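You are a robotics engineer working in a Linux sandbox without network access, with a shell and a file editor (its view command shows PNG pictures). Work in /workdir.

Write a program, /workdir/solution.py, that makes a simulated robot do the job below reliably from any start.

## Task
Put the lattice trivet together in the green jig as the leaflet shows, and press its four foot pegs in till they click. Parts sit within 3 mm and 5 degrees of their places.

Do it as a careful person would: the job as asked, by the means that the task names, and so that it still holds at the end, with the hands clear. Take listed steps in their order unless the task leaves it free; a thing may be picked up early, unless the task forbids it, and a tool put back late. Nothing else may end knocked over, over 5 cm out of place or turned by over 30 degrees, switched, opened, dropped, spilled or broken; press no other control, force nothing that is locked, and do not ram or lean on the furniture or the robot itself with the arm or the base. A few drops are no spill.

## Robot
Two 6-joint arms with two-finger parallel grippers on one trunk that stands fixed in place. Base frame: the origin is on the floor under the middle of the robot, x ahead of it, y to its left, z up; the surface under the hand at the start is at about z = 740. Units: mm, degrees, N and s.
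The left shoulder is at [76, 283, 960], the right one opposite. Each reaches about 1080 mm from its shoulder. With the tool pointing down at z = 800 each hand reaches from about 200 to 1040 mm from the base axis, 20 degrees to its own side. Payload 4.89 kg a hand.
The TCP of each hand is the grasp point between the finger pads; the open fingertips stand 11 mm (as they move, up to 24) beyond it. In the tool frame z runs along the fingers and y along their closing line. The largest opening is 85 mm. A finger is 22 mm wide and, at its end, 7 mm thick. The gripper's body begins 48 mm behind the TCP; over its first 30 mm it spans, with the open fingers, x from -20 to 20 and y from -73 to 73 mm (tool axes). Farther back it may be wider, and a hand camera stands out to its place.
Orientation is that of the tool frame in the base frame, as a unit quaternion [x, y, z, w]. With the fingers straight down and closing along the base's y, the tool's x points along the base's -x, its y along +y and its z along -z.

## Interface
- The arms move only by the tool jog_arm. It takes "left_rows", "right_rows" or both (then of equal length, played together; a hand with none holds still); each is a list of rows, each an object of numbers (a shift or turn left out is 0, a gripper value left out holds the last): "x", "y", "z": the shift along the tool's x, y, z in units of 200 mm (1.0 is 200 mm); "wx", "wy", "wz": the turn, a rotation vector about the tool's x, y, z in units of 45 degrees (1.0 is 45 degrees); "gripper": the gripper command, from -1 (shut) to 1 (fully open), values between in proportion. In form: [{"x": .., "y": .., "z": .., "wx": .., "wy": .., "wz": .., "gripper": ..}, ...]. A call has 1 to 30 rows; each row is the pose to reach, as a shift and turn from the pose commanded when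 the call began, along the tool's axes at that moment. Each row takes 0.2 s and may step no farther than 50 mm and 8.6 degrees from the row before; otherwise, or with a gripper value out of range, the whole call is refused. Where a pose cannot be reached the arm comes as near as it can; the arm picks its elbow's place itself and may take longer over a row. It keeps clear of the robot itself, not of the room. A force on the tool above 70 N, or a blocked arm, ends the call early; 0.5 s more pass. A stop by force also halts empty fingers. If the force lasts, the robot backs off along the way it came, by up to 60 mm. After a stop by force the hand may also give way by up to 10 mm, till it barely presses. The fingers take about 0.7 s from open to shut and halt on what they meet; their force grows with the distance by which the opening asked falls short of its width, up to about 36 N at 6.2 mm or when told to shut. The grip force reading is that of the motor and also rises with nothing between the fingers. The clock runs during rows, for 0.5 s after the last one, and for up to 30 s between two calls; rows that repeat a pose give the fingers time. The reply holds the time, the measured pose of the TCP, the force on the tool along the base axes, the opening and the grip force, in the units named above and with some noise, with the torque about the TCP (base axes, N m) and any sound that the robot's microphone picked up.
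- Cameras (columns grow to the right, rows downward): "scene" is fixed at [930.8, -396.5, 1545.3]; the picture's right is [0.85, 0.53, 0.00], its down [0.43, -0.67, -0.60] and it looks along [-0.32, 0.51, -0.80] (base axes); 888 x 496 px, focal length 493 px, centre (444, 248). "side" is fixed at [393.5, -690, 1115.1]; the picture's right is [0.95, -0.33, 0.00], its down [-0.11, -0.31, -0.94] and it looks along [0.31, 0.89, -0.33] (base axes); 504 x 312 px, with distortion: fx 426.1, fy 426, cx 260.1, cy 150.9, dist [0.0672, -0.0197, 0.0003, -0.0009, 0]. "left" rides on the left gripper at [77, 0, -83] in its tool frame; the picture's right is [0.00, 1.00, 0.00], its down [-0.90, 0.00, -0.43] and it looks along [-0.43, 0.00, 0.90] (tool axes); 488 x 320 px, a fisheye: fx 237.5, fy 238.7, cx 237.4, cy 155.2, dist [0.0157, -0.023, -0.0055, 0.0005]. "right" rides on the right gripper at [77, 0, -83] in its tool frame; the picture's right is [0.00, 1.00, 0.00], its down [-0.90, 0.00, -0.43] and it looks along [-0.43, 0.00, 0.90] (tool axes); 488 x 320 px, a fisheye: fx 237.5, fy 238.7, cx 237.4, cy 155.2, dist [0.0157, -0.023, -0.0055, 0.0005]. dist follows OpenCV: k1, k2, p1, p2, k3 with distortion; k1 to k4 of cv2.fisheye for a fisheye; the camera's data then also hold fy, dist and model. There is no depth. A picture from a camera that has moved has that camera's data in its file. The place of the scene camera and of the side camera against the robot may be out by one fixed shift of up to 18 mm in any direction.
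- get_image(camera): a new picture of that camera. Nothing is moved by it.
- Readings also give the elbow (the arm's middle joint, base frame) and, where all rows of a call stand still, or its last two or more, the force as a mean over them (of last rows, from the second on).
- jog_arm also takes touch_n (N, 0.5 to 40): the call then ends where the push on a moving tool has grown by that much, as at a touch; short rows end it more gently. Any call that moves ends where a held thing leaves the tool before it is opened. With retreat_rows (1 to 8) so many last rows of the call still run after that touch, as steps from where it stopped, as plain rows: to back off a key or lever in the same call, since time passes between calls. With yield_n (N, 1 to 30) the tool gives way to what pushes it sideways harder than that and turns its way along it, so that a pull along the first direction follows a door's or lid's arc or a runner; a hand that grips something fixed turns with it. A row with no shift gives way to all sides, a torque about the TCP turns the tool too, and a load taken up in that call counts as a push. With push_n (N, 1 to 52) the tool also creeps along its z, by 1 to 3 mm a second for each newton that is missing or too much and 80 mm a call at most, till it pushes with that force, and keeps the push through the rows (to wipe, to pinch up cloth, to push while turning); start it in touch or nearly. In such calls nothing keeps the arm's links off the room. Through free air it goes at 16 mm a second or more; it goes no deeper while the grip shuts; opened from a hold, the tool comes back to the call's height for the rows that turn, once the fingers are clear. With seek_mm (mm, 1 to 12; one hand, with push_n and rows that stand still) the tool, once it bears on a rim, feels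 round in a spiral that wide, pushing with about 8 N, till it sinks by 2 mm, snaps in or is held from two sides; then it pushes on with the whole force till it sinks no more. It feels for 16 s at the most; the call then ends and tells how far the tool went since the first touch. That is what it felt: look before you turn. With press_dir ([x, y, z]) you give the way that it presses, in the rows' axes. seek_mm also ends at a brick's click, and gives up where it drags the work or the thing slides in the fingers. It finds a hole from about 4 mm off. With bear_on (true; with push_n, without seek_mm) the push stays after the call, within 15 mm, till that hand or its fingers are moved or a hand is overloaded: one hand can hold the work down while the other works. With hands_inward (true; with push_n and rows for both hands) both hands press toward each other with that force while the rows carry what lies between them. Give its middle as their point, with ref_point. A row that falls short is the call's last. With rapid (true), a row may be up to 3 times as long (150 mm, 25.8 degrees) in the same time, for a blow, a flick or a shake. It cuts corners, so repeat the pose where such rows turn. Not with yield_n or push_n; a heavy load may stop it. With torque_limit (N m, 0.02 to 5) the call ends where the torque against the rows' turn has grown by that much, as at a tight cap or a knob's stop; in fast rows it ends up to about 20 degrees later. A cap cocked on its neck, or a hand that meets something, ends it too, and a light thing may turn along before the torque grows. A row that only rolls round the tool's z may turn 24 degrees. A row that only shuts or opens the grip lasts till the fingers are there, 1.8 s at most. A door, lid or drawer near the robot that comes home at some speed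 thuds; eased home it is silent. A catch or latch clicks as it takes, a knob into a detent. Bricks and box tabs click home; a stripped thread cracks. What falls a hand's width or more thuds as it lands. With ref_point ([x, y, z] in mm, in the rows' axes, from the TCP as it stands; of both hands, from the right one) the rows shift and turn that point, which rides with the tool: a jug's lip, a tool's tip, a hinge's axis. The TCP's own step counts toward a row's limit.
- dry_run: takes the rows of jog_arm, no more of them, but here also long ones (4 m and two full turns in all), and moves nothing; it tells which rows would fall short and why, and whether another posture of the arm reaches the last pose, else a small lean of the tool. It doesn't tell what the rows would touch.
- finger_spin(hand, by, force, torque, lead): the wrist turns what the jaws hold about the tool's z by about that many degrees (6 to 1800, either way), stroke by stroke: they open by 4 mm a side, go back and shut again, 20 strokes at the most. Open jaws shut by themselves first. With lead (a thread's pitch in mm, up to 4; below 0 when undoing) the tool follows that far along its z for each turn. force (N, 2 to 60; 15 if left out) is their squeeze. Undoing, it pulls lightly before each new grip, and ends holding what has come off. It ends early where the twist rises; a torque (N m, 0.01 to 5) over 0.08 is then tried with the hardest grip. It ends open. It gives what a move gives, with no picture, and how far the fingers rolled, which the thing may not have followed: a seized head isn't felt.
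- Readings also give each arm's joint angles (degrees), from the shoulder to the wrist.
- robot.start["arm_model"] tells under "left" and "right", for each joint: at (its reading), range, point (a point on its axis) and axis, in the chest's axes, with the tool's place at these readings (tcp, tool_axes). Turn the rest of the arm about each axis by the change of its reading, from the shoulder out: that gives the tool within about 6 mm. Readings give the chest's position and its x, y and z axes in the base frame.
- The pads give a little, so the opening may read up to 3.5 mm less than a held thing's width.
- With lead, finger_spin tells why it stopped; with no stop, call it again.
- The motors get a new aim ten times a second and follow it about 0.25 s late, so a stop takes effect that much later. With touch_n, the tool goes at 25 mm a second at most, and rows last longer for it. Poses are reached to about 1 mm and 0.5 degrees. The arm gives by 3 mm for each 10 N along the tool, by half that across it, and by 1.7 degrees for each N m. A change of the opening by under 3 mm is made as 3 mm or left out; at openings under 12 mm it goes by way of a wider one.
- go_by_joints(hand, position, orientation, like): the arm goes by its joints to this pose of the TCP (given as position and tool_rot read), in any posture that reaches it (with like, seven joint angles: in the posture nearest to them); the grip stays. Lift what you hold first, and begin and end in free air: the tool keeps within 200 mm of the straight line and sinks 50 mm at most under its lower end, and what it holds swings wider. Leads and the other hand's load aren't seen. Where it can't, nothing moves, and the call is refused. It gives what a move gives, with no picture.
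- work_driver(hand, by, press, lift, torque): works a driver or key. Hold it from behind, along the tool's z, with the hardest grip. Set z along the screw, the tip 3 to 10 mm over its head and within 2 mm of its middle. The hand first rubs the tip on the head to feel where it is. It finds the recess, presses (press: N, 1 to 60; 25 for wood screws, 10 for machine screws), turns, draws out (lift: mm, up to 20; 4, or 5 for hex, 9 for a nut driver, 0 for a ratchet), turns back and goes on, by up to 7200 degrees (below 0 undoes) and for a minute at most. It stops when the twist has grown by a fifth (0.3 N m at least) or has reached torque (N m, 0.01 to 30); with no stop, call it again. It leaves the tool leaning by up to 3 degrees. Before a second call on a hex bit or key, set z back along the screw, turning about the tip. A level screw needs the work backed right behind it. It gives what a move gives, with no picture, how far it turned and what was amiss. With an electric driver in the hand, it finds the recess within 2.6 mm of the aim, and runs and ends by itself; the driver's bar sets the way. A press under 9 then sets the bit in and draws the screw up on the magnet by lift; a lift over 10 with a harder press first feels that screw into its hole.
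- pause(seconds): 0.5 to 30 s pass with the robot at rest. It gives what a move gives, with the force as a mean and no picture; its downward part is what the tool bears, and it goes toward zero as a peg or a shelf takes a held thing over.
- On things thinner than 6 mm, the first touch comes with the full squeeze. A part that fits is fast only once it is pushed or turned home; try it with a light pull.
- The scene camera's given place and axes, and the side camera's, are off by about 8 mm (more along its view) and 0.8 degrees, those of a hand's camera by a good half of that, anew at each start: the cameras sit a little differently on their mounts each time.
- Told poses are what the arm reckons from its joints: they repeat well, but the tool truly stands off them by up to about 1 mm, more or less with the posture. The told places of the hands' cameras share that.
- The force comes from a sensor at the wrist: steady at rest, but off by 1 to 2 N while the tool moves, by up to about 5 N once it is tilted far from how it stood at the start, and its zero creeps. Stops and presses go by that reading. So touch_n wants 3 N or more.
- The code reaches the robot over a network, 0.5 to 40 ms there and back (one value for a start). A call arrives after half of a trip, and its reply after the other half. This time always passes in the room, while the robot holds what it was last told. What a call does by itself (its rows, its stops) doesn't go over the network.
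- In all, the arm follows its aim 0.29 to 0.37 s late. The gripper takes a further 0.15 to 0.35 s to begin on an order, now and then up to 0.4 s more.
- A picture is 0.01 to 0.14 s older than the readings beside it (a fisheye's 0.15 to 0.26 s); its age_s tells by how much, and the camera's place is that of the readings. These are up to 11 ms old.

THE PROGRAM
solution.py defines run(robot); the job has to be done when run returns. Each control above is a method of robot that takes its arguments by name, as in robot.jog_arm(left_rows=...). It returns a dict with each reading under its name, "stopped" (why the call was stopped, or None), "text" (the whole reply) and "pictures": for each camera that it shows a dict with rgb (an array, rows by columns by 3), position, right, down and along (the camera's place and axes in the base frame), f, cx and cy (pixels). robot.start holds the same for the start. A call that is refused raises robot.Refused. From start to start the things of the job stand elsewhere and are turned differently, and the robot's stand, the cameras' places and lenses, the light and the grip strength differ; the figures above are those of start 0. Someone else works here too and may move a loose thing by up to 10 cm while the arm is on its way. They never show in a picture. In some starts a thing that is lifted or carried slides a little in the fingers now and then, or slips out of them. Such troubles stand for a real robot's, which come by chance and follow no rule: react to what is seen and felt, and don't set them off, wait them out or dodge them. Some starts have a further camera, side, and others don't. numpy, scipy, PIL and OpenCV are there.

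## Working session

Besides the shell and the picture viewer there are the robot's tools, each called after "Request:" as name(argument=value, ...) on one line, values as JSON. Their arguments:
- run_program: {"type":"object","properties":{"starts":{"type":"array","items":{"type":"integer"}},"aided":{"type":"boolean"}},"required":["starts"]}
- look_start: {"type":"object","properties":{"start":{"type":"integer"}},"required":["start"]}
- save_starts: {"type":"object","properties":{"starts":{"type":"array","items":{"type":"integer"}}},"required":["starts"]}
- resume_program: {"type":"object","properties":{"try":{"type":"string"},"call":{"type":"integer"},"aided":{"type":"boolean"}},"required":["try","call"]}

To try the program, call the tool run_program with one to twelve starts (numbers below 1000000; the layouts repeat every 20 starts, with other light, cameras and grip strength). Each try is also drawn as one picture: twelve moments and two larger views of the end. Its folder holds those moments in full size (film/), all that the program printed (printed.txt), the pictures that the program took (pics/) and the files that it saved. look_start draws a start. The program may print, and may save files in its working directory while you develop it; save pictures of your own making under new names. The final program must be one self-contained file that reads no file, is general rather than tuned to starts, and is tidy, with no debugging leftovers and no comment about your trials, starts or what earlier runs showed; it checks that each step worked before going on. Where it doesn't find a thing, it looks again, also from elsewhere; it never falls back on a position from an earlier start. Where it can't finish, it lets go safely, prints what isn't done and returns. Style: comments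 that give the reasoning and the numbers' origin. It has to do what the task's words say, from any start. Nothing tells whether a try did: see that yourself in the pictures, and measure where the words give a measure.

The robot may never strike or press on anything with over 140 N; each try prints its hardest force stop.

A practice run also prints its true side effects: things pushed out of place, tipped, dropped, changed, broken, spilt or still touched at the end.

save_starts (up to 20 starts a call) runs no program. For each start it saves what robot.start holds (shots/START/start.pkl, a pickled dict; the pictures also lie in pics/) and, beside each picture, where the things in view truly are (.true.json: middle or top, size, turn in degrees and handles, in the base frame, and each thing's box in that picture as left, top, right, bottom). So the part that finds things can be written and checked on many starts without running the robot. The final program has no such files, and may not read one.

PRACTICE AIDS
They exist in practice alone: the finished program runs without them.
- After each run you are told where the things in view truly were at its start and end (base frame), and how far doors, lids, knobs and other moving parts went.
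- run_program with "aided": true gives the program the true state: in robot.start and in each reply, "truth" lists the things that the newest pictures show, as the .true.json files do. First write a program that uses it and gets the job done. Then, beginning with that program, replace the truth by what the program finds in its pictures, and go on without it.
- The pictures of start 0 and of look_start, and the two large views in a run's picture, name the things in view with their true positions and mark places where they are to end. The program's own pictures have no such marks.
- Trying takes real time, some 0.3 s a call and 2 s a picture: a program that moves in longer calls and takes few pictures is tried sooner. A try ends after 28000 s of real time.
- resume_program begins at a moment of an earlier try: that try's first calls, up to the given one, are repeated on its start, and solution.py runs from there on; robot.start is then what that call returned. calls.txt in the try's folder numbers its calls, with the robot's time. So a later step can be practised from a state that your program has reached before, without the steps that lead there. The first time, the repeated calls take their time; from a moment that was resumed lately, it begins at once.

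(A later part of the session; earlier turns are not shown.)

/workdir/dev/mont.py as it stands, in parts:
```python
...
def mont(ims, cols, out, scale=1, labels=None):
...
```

```bash
cd /workdir; cat runs/006_start0/printed.txt | cut -c1-230 | head -150; ls runs/006_start0 runs/006_start0/pics | head -100
```

```text
calib left [  2.46   2.68  -2.13  -0.12   0.51  -0.04 651.46  70.37 771.95   0.22] rms 0.15238129593391606
== drilled walnut slat (-7, 245, -3)
found [644.68 314.83 769.05   0.01  -0.06 -87.49] 0.79 ([646.0, 315.0, 769.0], -88.0, 0)
grip 18.0 36.1 [ 0.39 -0.   22.45]
    hover rel [ 0.58 -0.94  7.72] [0.17 0.09 0.16] held [ 0.01 -0.31 22.5 ] [-0.    0.32 -0.05] sup 0.96 0.57 bl -0.24 ([583.0, 70.0, 786.0], -90.0, 0) 18.0
0 touch dz -0.68 [ 0.4  -0.28 -0.68] None
   press dz -0.68 [-1.1 -2.   7.6] [ 0.49  0.03 -0.05] 
    end rel [ 0.47  0.12 -0.97] [ 0.22 -0.43 -0.03] held [-0.32 -0.62 22.94] [ 0.06 -0.25 -0.08] sup 0.94 0.64 bl -0.01 ([584.0, 70.0, 777.0], -90.0, 0) 18.0
   after [-0.61 -0.07  0.21 -0.25 -0.13  0.14] 0.73 ([584.0, 71.0, 777.0], -90.0, 0)
== drilled walnut slat (49, 245, -3)
found [700.68 315.09 769.35  -0.12  -0.16 -92.06] 0.67 ([702.0, 315.0, 769.0], -92.0, 0)
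grip 18.0 35.9 [ 0.06 -0.13 22.17]
    hover rel [-0.35 -0.63  7.27] [ 0.22 -1.07  0.06] held [-0.77 -0.57 22.47] [ 0.   -1.51 -0.12] sup 0.91 0.47 bl -0.02 ([721.0, 70.0, 786.0], -90.0, 0) 18.0
0 touch dz -0.93 [ 0.32  0.29 -0.93] None
   press dz -1.03 [-2.   0.9  6.4] [ 0.03 -0.01  0.  ] 
    end rel [-0.48  0.13 -0.27] [ 0.17  0.53 -0.09] held [-0.72 -0.8  21.68] [0.12 0.23 0.05] sup 0.94 0.54 bl 0.06 ([722.0, 71.0, 777.0], -90.0, 0) 18.0
   after [-0.71  0.3  -0.04  0.08  0.07  0.14] 0.64 ([722.0, 71.0, 777.0], -90.0, 0)
== plain walnut slat (-63, 245, -3)
found [588.3  314.98 769.05  -0.04   0.01 -89.01] 0.89 ([590.0, 315.0, 769.0], -89.0, 0)
grip 18.0 35.7 [-0.08  0.   21.58]
    hover rel [ 1.15 -0.91  8.19] [0.37 0.37 0.01] held [-0.24 -0.48 21.46] [-0.08  0.28 -0.05] sup 0.96 0.60 bl 0.16 ([629.0, 69.0, 786.0], -90.0, 0) 18.0
0 touch dz -0.41 [ 0.19 -0.38 -0.41] None
   press dz -0.41 [-1.1  0.6  6.8] [ 0.04  0.03 -0.01] 
    end rel [ 0.58  0.02 -0.67] [ 0.41  0.35 -0.04] held [-0.61 -0.82 22.03] [ 0.    0.19 -0.01] sup 0.95 0.66 bl 0.15 ([630.0, 70.0, 777.0], -90.0, 0) 18.0
   after [-0.43  0.14  0.3  -0.38  0.03  0.06] 0.74 ([630.0, 70.0, 777.0], -90.0, 0)
== plain walnut slat (105, 245, -3)
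found [756.82 315.67 769.7   -0.16  -0.18 -90.46] 0.60 ([758.0, 315.0, 769.0], -91.0, 0)
grip 18.0 36.0 [-0.14 -0.21 21.94]
    hover rel [ 1.12 -0.54  7.34] [-0.43  0.18 -0.39] held [-1.13 -0.91 21.64] [0.04 0.25 0.21] sup 0.92 0.53 bl 0.10 ([676.0, 69.0, 785.0], -90.0, 0) 18.0
0 touch dz -0.17 [-0.43  0.   -0.17] stopped in row 9 (left hand): the force on the tool changed by as much
   press dz -0.27 [-1.3 -0.4  4.4] [ 0.1  -0.02 -0.02] 
    end rel [ 0.78 -0.66 -0.51] [ 0.36  0.36 -0.05] held [-1.5  -0.44 22.04] [0.14 0.34 0.24] sup 0.92 0.59 bl 0.09 ([676.0, 70.0, 777.0], -90.0, 0) 18.0
   after [-0.15  0.31  0.81 -0.17  0.39  0.23] 0.69 ([676.0, 70.0, 777.0], -90.0, 0)
calib right [  1.72  -0.6    0.84  -0.04   0.09   0.1  652.3   70.8  775.09  -0.06] rms 0.5246831276430858
== plain maple slat (-7, -245, -3)
found [ 645.59 -174.46  769.07   -0.06   -0.06  -89.31] 0.96 ([646.0, -175.0, 769.0], -89.0, 0)
grip 18.0 36.2 [ 0.06  0.15 21.94]
    hover rel [-1.63 -0.07 21.05] [-0.   -0.    0.47] held [ 1.05  0.68 20.79] [   0.51    0.29 -179.86] sup 0.98 1.00 bl 0.13 ([651.0, 93.0, 801.0], -179.0, 0) 18.0
         [-0.59 -0.27] [0.31 0.67] [-0.18 -0.03] [0.21 0.24]
0 touch dz -2.15 [ 0.38  0.26 -2.15] None
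   press dz -2.15 [-2.1 -1.3  6.8] [ 0.   -0.02  0.02] 
    end rel [ 0.38  0.02 -1.51] [ 0.   -0.   -0.06] held [ 1.21  0.61 20.15] [   1.55    0.28 -179.79] sup 0.97 1.00 bl 0.05 ([654.0, 93.0, 778.0], -180.0, 0) 18.0
         [-0.29 -0.12] [0.31 0.67] [-0.19  0.28] [-0.24  0.39]
   after [ 0.53  0.09 -1.25  0.05 -0.59  0.04] 1.00 ([654.0, 93.0, 777.0], -180.0, 0)
== plain maple slat (105, -245, -3)
found [ 757.4  -174.67  769.08   -0.06   -0.06  -90.81] 0.97 ([758.0, -175.0, 769.0], -91.0, 0)
grip 18.0 35.7 [-0.2   0.3  21.66]
    hover rel [-0.54  0.31 22.75] [ 0.    0.   -0.22] held [ 0.1   0.88 21.63] [   1.6    -0.36 -179.91] sup 0.99 1.00 bl -0.08 ([652.0, 48.0, 800.0], 180.0, 0) 18.0
         [-0.64 -0.  ] [-0.03  0.56] [-0.33  0.4 ] [-0.17  0.57]
0 touch dz -0.15 [-0.23 -0.1  -0.15] stopped in row 19 (right hand): the force on the tool changed by as mu
   press dz -0.15 [-1.6 -0.8  5.4] [-0.03  0.02  0.01] 
    end rel [ 0.04  0.17 -0.26] [ 0.    0.   -0.17] held [ 0.11  0.63 21.86] [   2.15   -0.39 -179.81] sup 0.93 1.00 bl -0.05 ([653.0, 48.0, 777.0], -180.0, 0) 18.0
         [-0.52 -0.53] [-0.03  0.56] [-0.49 -0.17] [-0.13  0.11]
   after [ 0.14  0.21 -1.12  0.1  -0.64 -0.07] 1.00 ([653.0, 48.0, 777.0], -180.0, 0)
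== drilled maple slat (-63, -245, -3)
found [ 589.55 -174.61  769.24   -0.08   -0.09  -87.86] 0.92 ([590.0, -175.0, 769.0], -88.0, 0)
grip 18.0 36.1 [-0.39 -0.19 22.11]
    hover rel [-0.78  0.5  23.58] [-0.    0.    0.24] held [ 0.7   0.81 21.54] [   1.03    0.55 -179.94] sup 0.76 1.00 bl -0.10 ([652.0, 140.0, 801.0], -180.0, 1) 18.0
         [-0.04 -0.3 ] [-0.16  0.91] [ 0.12 -0.07] [-0.18  0.08]
0 touch dz 0.39 [0.47 0.2  0.39] stopped in row 19 (right hand): the force on the tool changed by as mu
   press dz 0.39 [-1.3 -1.   4.5] [ 0.03 -0.06  0.02] 
    end rel [ 1.23 -0.16  0.55] [-0.    0.    0.13] held [-0.02  0.51 21.33] [   1.45    0.5  -179.85] sup 0.81 1.00 bl -0.12 ([654.0, 139.0, 778.0], -180.0, 1) 18.0
         [ 0.29 -0.08] [-0.14  0.87] [0.35 0.42] [-0.3   0.17]
   after [ 0.87 -0.3  -1.03 -0.02 -0.21 -0.13] 1.00 ([654.0, 139.0, 777.0], 180.0, 0)
== drilled maple slat (49, -245, -3)
found [ 701.71 -174.68  769.51    0.03    0.03  -92.34] 0.95 ([702.0, -175.0, 769.0], -92.0, 0)
grip 18.0 36.0 [-0.39  0.04 21.41]
    hover rel [-1.46  1.2  23.58] [ 0.    0.   -0.07] held [ 0.41  0.85 21.07] [ -1.27   0.07 179.95] sup 0.59 1.00 bl -0.08 ([651.0, 3.0, 801.0], -180.0, 0) 18.0
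         [-0.3  -0.33] [-0.04  1.02] [-0.26  0.44] [-0.13  0.46]
0 touch dz 0.28 [0.53 0.12 0.28] stopped in row 19 (right hand): the force on the tool changed by as mu
   press dz 0.18 [-1.6 -0.7  6. ] [-0.07 -0.02  0.  ] 
    end rel [ 0.8  -0.01  0.29] [ 0.   -0.   -0.18] held [ 0.31  0.47 20.93] [   1.24   -0.1  -179.95] sup 0.64 1.00 bl -0.14 ([654.0, 1.0, 777.0], 180.0, 0) 18.0
         [-0.38 -0.38] [-0.11  1.01] [-0.36  0.34] [0.14 0.49]
   after [-0.15 -0.28 -0.83  0.14 -0.21 -0.2 ] 1.00 ([653.0, 1.0, 777.0], 180.0, 0)
== foot peg (155, -75, 16)
found [809.59  -4.47 788.01  -0.    -0.01   0.  ] 0.67 ([808.0, -5.0, 774.0], -90.0, 0)
grip 15.9 35.3 [ 0.34 -0.04 13.79]
    hover rel [-0.03  0.33 16.97] [ 0.36 -0.44  0.05] held [ 1.61  0.49 14.48] [-0.08 -0.79 -0.11] sup 0.61 0.49 bl 0.10 ([721.0, 2.0, 805.0], -90.0, 1) 15.9
         [ 0.26 -0.76] [-0.   -0.12] [-0.05 -1.07] [-0.11 -0.21]
0 touch dz 13.76 [ 0.26 -0.52 13.76] stopped in row 8 (right hand): the force on the tool changed by as muc
   press dz 13.66 [-0.9 -0.6  5.2] [-0.01  0.1   0.01] 
    end rel [-0.82 -0.65 13.7 ] [0.26 1.78 0.08] held [ 1.74  0.85 14.89] [ 0.03  1.61 -0.11] sup 0.65 0.58 bl -0.02 ([720.0, 0.0, 802.0], -90.0, 1) 15.9
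         [ 0.2  -0.62] [ 0.02 -0.07] [-0.09 -0.92] [-0.17 -0.24]
    hover rel [ 0.29 -0.9  19.26] [0.31 1.99 0.13] held [ 1.55  0.88 14.69] [ 0.02  1.77 -0.11] sup 0.69 0.38 bl 0.00 ([722.0, 0.0, 807.0], -90.0, 1) 15.9
         [ 0.07 -0.37] [ 0.05 -0.  ] [-0.15 -0.53] [-0.25 -0.29]
1 touch dz 2.96 [0.59 0.55 2.96] stopped in row 16 (right hand): the force on the tool changed by as mu
   press dz 2.96 [-0.9 -0.9  5.8] [-0.03  0.1  -0.01] 
    end rel [1.43 0.17 2.5 ] [-0.02  0.7   0.1 ] held [ 1.31  1.27 14.93] [ 0.01  0.93 -0.11] sup 0.74 0.57 bl 0.07 ([723.0, 1.0, 790.0], -90.0, 1) 15.9
         [-0.09 -0.59] [-0.02 -0.4 ] [-0.19 -0.73] [-0.23 -0.28]
  push 10 dz 1.86 [0.4 0.5 8.8] [] ['stopped', 'text', 'truth', 'pictures']
  push 15 dz -2.44 [0.4 0.4 8.2] ['heard: snap'] ['stopped', 'text', 'heard', 'truth', 'pictures']
  push 20 dz -3.34 [-2.  -0.6 19.2] [] ['stopped', 'text', 'truth', 'pictures']
  push 25 dz -6.94 [-3.  -1.2 24.6] [] ['stopped', 'text', 'truth', 'pictures']
  push 32 dz -7.04 [-4.8 -2.4 32.6] [] ['stopped', 'text', 'truth', 'pictures']
   after [ 0.64 -0.32 -2.08  0.09  1.42  0.1 ] 0.73 ([723.0, 1.0, 785.0], -90.0, 0)
== foot peg (155, -25, 16)
found [809.46  45.74 788.01  -0.01  -0.01   0.  ] 0.75 ([808.0, 45.0, 774.0], -90.0, 0)
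grip 15.9 36.1 [0.06 0.44 8.36]
    hover rel [-1.55  0.92 14.73] [ 0.28  0.78 -0.09] held [0.85 1.   9.96] [ 0.03  1.03 -0.11] sup 0.87 0.60 bl 0.13 ([582.0, 2.0, 803.0], -90.0, 0) 15.9
         [-0.21 -0.69] [-0.08 -0.54] [ 0.   -0.82] [-0.43 -0.46]
0 touch dz 1.73 [0.59 0.36 1.73] stopped in row 15 (right hand): the force on the tool changed by as mu
   press dz 1.73 [-1.5 -0.8  6.4] [-0.06  0.08  0.01] 
    end rel [ 1.53 -0.45  0.7 ] [ 0.26 -0.42  0.01] held [-0.11  0.95 11.16] [ 0.04 -0.16 -0.12] sup 0.92 0.69 bl 0.17 ([585.0, 1.0, 790.0], -90.0, 0) 15.9
         [-0.09 -0.77] [-0.13 -0.56] [ 0.06 -1.11] [-0.8  -0.54]
  push 10 dz 1.13 [0.5 1.  9.2] [] ['stopped', 'text', 'truth', 'pictures']
  push 15 dz -2.77 [ 0.6 -0.2 10.6] ['heard: snap'] ['stopped', 'text', 'heard', 'truth', 'pictures']
  push 20 dz -2.87 [-1.5 -1.6 20.3] [] ['stopped', 'text', 'truth', 'pictures']
  push 25 dz -2.87 [-3.5 -2.5 25.7] [] ['stopped', 'text', 'truth', 'pictures']
  push 32 dz -2.87 [-4.5 -3.2 31.4] [] ['stopped', 'text', 'truth', 'pictures']
   after [-0.36 -0.3  -1.4  -0.07  0.64 -0.03] 0.85 ([585.0, 1.0, 786.0], -90.0, 0)
== foot peg (155, 25, 16)
found [806.45  95.38 787.96   0.     0.     0.  ] 0.63 ([808.0, 95.0, 774.0], -90.0, 0)
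grip 15.9 35.9 [-0.75  0.31 13.49]
    hover rel [ 2.17  0.77 17.89] [-0.16 -1.65 -0.24] held [ 0.4   0.52 13.97] [ 0.31 -1.73 -0.35] sup 0.59 0.45 bl 0.12 ([724.0, 140.0, 805.0], -90.0, 0) 15.9
         [-0.27  1.63] [-0.24  2.98] [0.35 0.07] [-1.22 -0.69]
0 touch dz 14.99 [-0.18  0.12 14.99] stopped in row 9 (left hand): the force on the tool changed by as much
   press dz 14.89 [-1.2  0.3  5.1] [ 0.03  0.08 -0.01] 
    end rel [-1.84 -0.34 14.67] [-0.17  0.5  -0.19] held [ 0.49  0.39 13.82] [ 0.35  0.38 -0.34] sup 0.73 0.50 bl -0.03 ([721.0, 139.0, 802.0], -90.0, 1) 15.9
         [-0.19  1.41] [-0.31  3.  ] [ 0.4  -0.34] [-1.31 -0.25]
    hover rel [-0.42 -0.89 18.35] [-0.07  2.32 -0.19] held [ 0.73  0.43 13.84] [ 0.28  2.14 -0.34] sup 0.77 0.49 bl 0.01 ([722.0, 139.0, 806.0], -90.0, 1) 15.9
         [-0.12  1.45] [-0.23  3.14] [ 0.39 -0.4 ] [-1.37  0.15]
1 touch dz 7.98 [-0.46  0.04  7.98] stopped in row 12 (left hand): the force on the tool changed by as muc
   press dz 6.38 [-0.7  0.1  3.5] [ 0.06 -0.01  0.01] 
    end rel [ 0.64 -0.97  6.72] [ 0.29  3.19 -0.15] held [ 1.05  0.47 13.65] [ 0.28  3.44 -0.33] sup 0.79 0.34 bl -0.08 ([724.0, 139.0, 794.0], -90.0, 1) 15.9
         [0.05 0.97] [-0.24  2.8 ] [ 0.4  -0.94] [-1.44  1.15]
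  push 10 dz 2.48 [-1.9  0.8  8.7] [] ['stopped', 'text', 'truth', 'pictures']
  push 15 dz 1.18 [-2.5  0.8 14.7] [] ['stopped', 'text', 'truth', 'pictures']
  push 20 dz -2.72 [-5.   1.2 18.4] ['heard: snap'] ['stopped', 'text', 'heard', 'truth', 'pictures']
  push 25 dz -7.12 [-3.5  1.3 22.6] [] ['stopped', 'text', 'truth', 'pictures']
  push 32 dz -7.22 [-7.1  0.6 31.2] [] ['stopped', 'text', 'truth', 'pictures']
   after [ 0.47 -0.55 -2.62  0.04  0.67 -0.04] 0.54 ([723.0, 139.0, 785.0], -90.0, 1)
== foot peg (155, 75, 16)
found [807.07 145.19 787.96   0.    -0.03   0.  ] 0.67 ([808.0, 145.0, 774.0], -90.0, 0)
grip 15.9 35.4 [-0.27 -0.09  8.42]
    hover rel [-2.13 -0.98 16.64] [ 0.33  0.92 -0.21] held [1.28 0.08 8.4 ] [-0.11  0.93  0.11] sup 0.70 0.39 bl -0.04 ([583.0, 139.0, 803.0], -90.0, 1) 15.9
         [-0.17  1.6 ] [-0.39  3.01] [-0.14 -0.43] [-0.95  3.19]
0 touch dz 4.65 [ 0.35 -0.25  4.65] stopped in row 14 (left hand): the force on the tool changed by as muc
   press dz 4.45 [-1.2  0.4  6.9] [ 0.05  0.08 -0.01] 
    end rel [-0.51 -0.49  5.13] [0.41 2.51 0.28] held [2.64 0.67 8.27] [-0.09  2.41  0.11] sup 0.78 0.31 bl -0.09 ([585.0, 139.0, 790.0], -90.0, 0) 15.9
         [-0.4  1.4] [-0.53  2.87] [-0.53 -0.55] [-0.65  4.1 ]
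  push 10 dz 3.95 [-2.   1.6  9.6] [] ['stopped', 'text', 'truth', 'pictures']
  push 15 dz 2.75 [-3.1  1.6 13.6] [] ['stopped', 'text', 'truth', 'pictures']
  push 20 dz -1.45 [-4.4  2.2 19.6] ['heard: snap'] ['stopped', 'text', 'heard', 'truth', 'pictures']
  push 25 dz -2.25 [-5.5  2.3 24.7] [] ['stopped', 'text', 'truth', 'pictures']
  push 32 dz -2.35 [-6.7  1.  33.4] [] ['stopped', 'text', 'truth', 'pictures']
   after [-1.09 -1.54 -0.53 -0.15  1.14 -0.01] 0.54 ([585.0, 139.0, 785.0], -89.0, 0)
runs/006_start0:
calls.txt
film
film.png
pics
printed.txt
solution.py

runs/006_start0/pics:
000_left.json
000_left.png
000_right.json
000_right.png
000_scene.json
000_scene.png
000_side.json
000_side.png
004_left.json
004_left.png
006_left.json
006_left.png
009_left.json
009_left.png
011_left.json
011_left.png
014_left.json
014_left.png
016_left.json
016_left.png
024_left.json
024_left.png
028_left.json
028_left.png
033_left.json
033_left.png
035_left.json
035_left.png
043_left.json
043_left.png
047_left.json
047_left.png
052_left.json
052_left.png
054_left.json
054_left.png
062_left.json
062_left.png
066_left.json
066_left.png
071_left.json
071_left.png
073_left.json
073_left.png
081_left.json
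081_left.png
085_left.json
085_left.png
089_left.json
089_left.png
093_right.json
093_right.png
096_right.json
096_right.png
098_right.json
098_right.png
101_right.json
101_right.png
103_right.json
103_right.png
105_right.json
105_right.png
113_right.json
113_right.png
116_right.json
116_right.png
121_right.json
121_right.png
123_right.json
123_right.png
130_right.json
130_right.png
134_right.json
134_right.png
138_right.json
138_right.png
141_right.json
141_right.png
148_right.json
148_right.png
151_right.json
151_right.png
156_right.json
156_right.png
158_right.json
158_right.png
165_right.json
165_right.png
168_right.json
168_right.png
173_right.json
```

View /workdir/runs/006_start0/film.png

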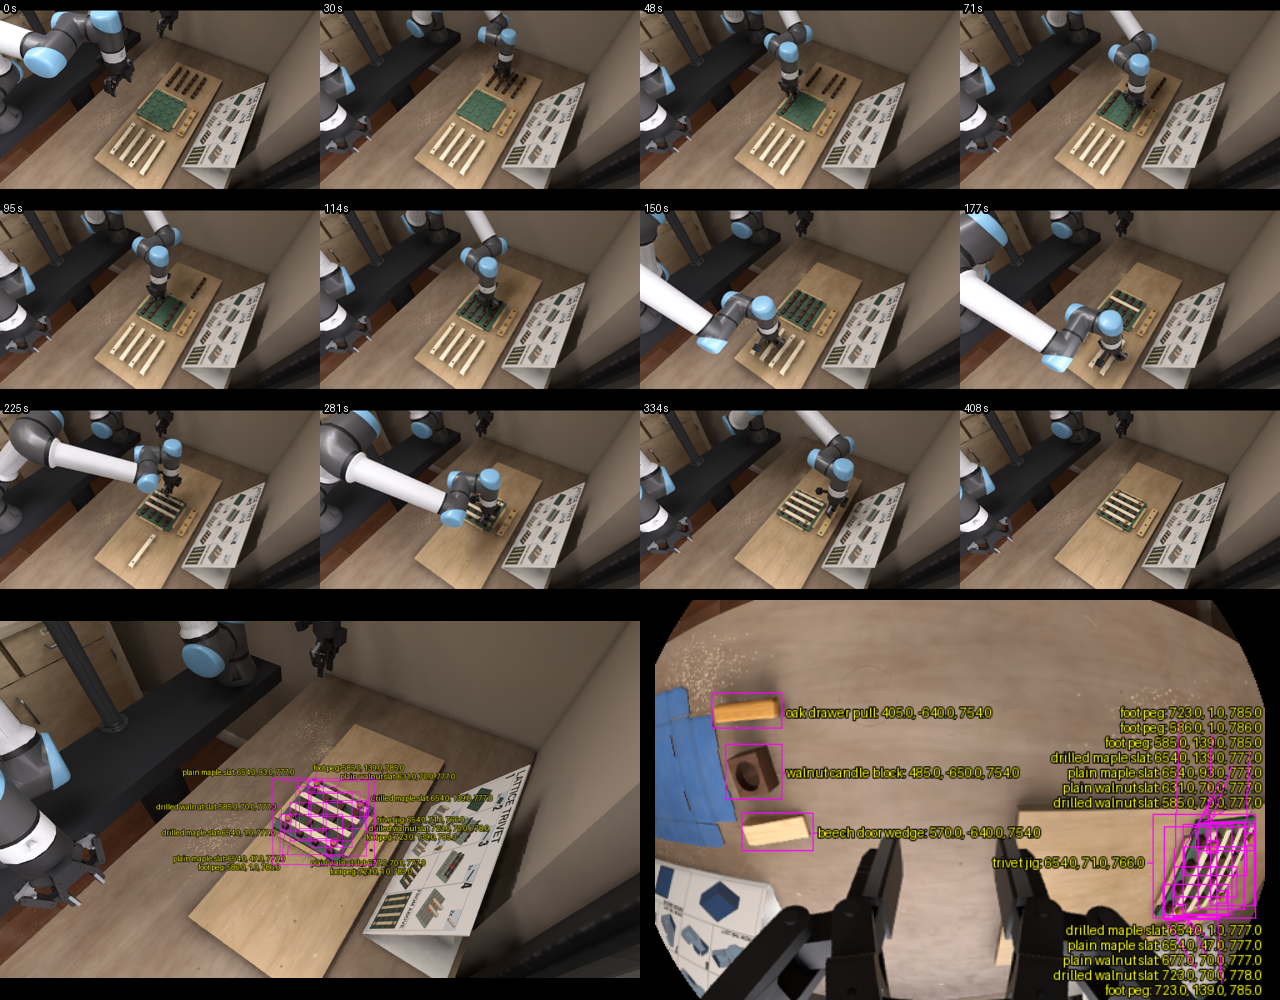

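View /workdir/start0/pics/000_scene.png

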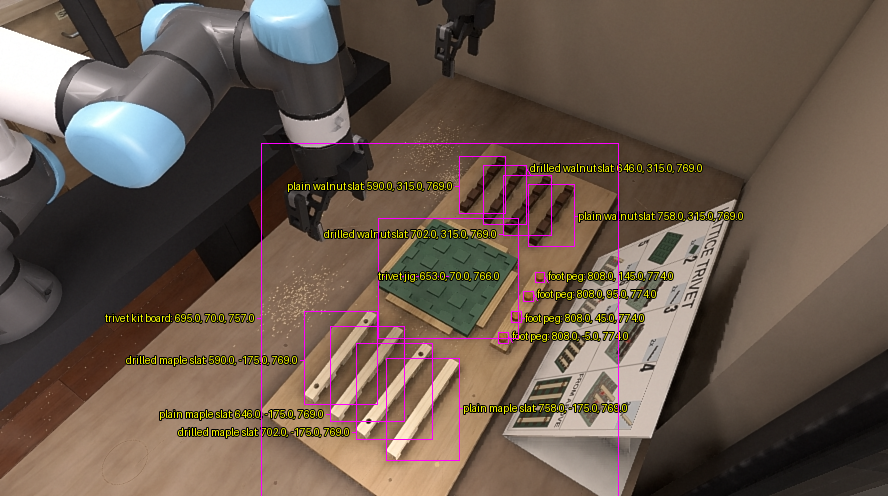

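```bash
cd /workdir; cat dev/mont.py; ls runs/006_start0/pics/*.png | sed 's/.*\///' | tr '\n' ' '; python3 - <<'E'
import sys; sys.path.insert(0,'dev')
from mont import mont
import cv2, glob
fs=sorted(glob.glob('runs/006_start0/pics/*.png'))
pick=[f for f in fs if any(k in f for k in ('016_','024_','105_','113_','173_','181_','184_','186_'))]
print(pick)
E
```

```text
import numpy as np, cv2
def mont(ims, cols, out, scale=1, labels=None):
    h,w=ims[0].shape[:2]; h=int(h*scale); w=int(w*scale)
    rows=(len(ims)+cols-1)//cols
    M=np.zeros((rows*h,cols*w,3),np.uint8)
    for i,im in enumerate(ims):
        if im.ndim==2: im=np.dstack([im]*3)
        t=cv2.resize(np.ascontiguousarray(im),(w,h),interpolation=cv2.INTER_CUBIC if scale>1 else cv2.INTER_AREA)
        if labels is not None: cv2.putText(t,str(labels[i]),(3,14),0,0.45,(255,255,0),1)
        M[i//cols*h:(i//cols+1)*h,i%cols*w:(i%cols+1)*w]=t
    cv2.imwrite(out,M[...,::-1])
000_left.png 000_right.png 000_scene.png 000_side.png 004_left.png 006_left.png 009_left.png 011_left.png 014_left.png 016_left.png 024_left.png 028_left.png 033_left.png 035_left.png 043_left.png 047_left.png 052_left.png 054_left.png 062_left.png 066_left.png 071_left.png 073_left.png 081_left.png 085_left.png 089_left.png 093_right.png 096_right.png 098_right.png 101_right.png 103_right.png 105_right.png 113_right.png 116_right.png 121_right.png 123_right.png 130_right.png 134_right.png 138_right.png 141_right.png 148_right.png 151_right.png 156_right.png 158_right.png 165_right.png 168_right.png 173_right.png 175_right.png 181_right.png 185_right.png 187_right.png 190_right.png 200_right.png 202_right.png 209_right.png 212_right.png 222_right.png 226_left.png 232_left.png 235_left.png 237_left.png 241_left.png 250_left.png 253_left.png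 259_left.png 262_left.png 272_left.png ['runs/006_start0/pics/016_left.png', 'runs/006_start0/pics/024_left.png', 'runs/006_start0/pics/105_right.png', 'runs/006_start0/pics/113_right.png', 'runs/006_start0/pics/173_right.png', 'runs/006_start0/pics/181_right.png']
```

```bash
cd /workdir; python3 - <<'E'
import sys; sys.path.insert(0,'dev')
from mont import mont
import cv2, glob
n=['016_left','024_left','105_right','113_right','175_right','181_right','190_right','232_left','272_left']
mont([cv2.imread(f'runs/006_start0/pics/{k}.png')[...,::-1] for k in n],3,'/tmp/a.png',1.2,n)
E
```

```text
(no output)
```

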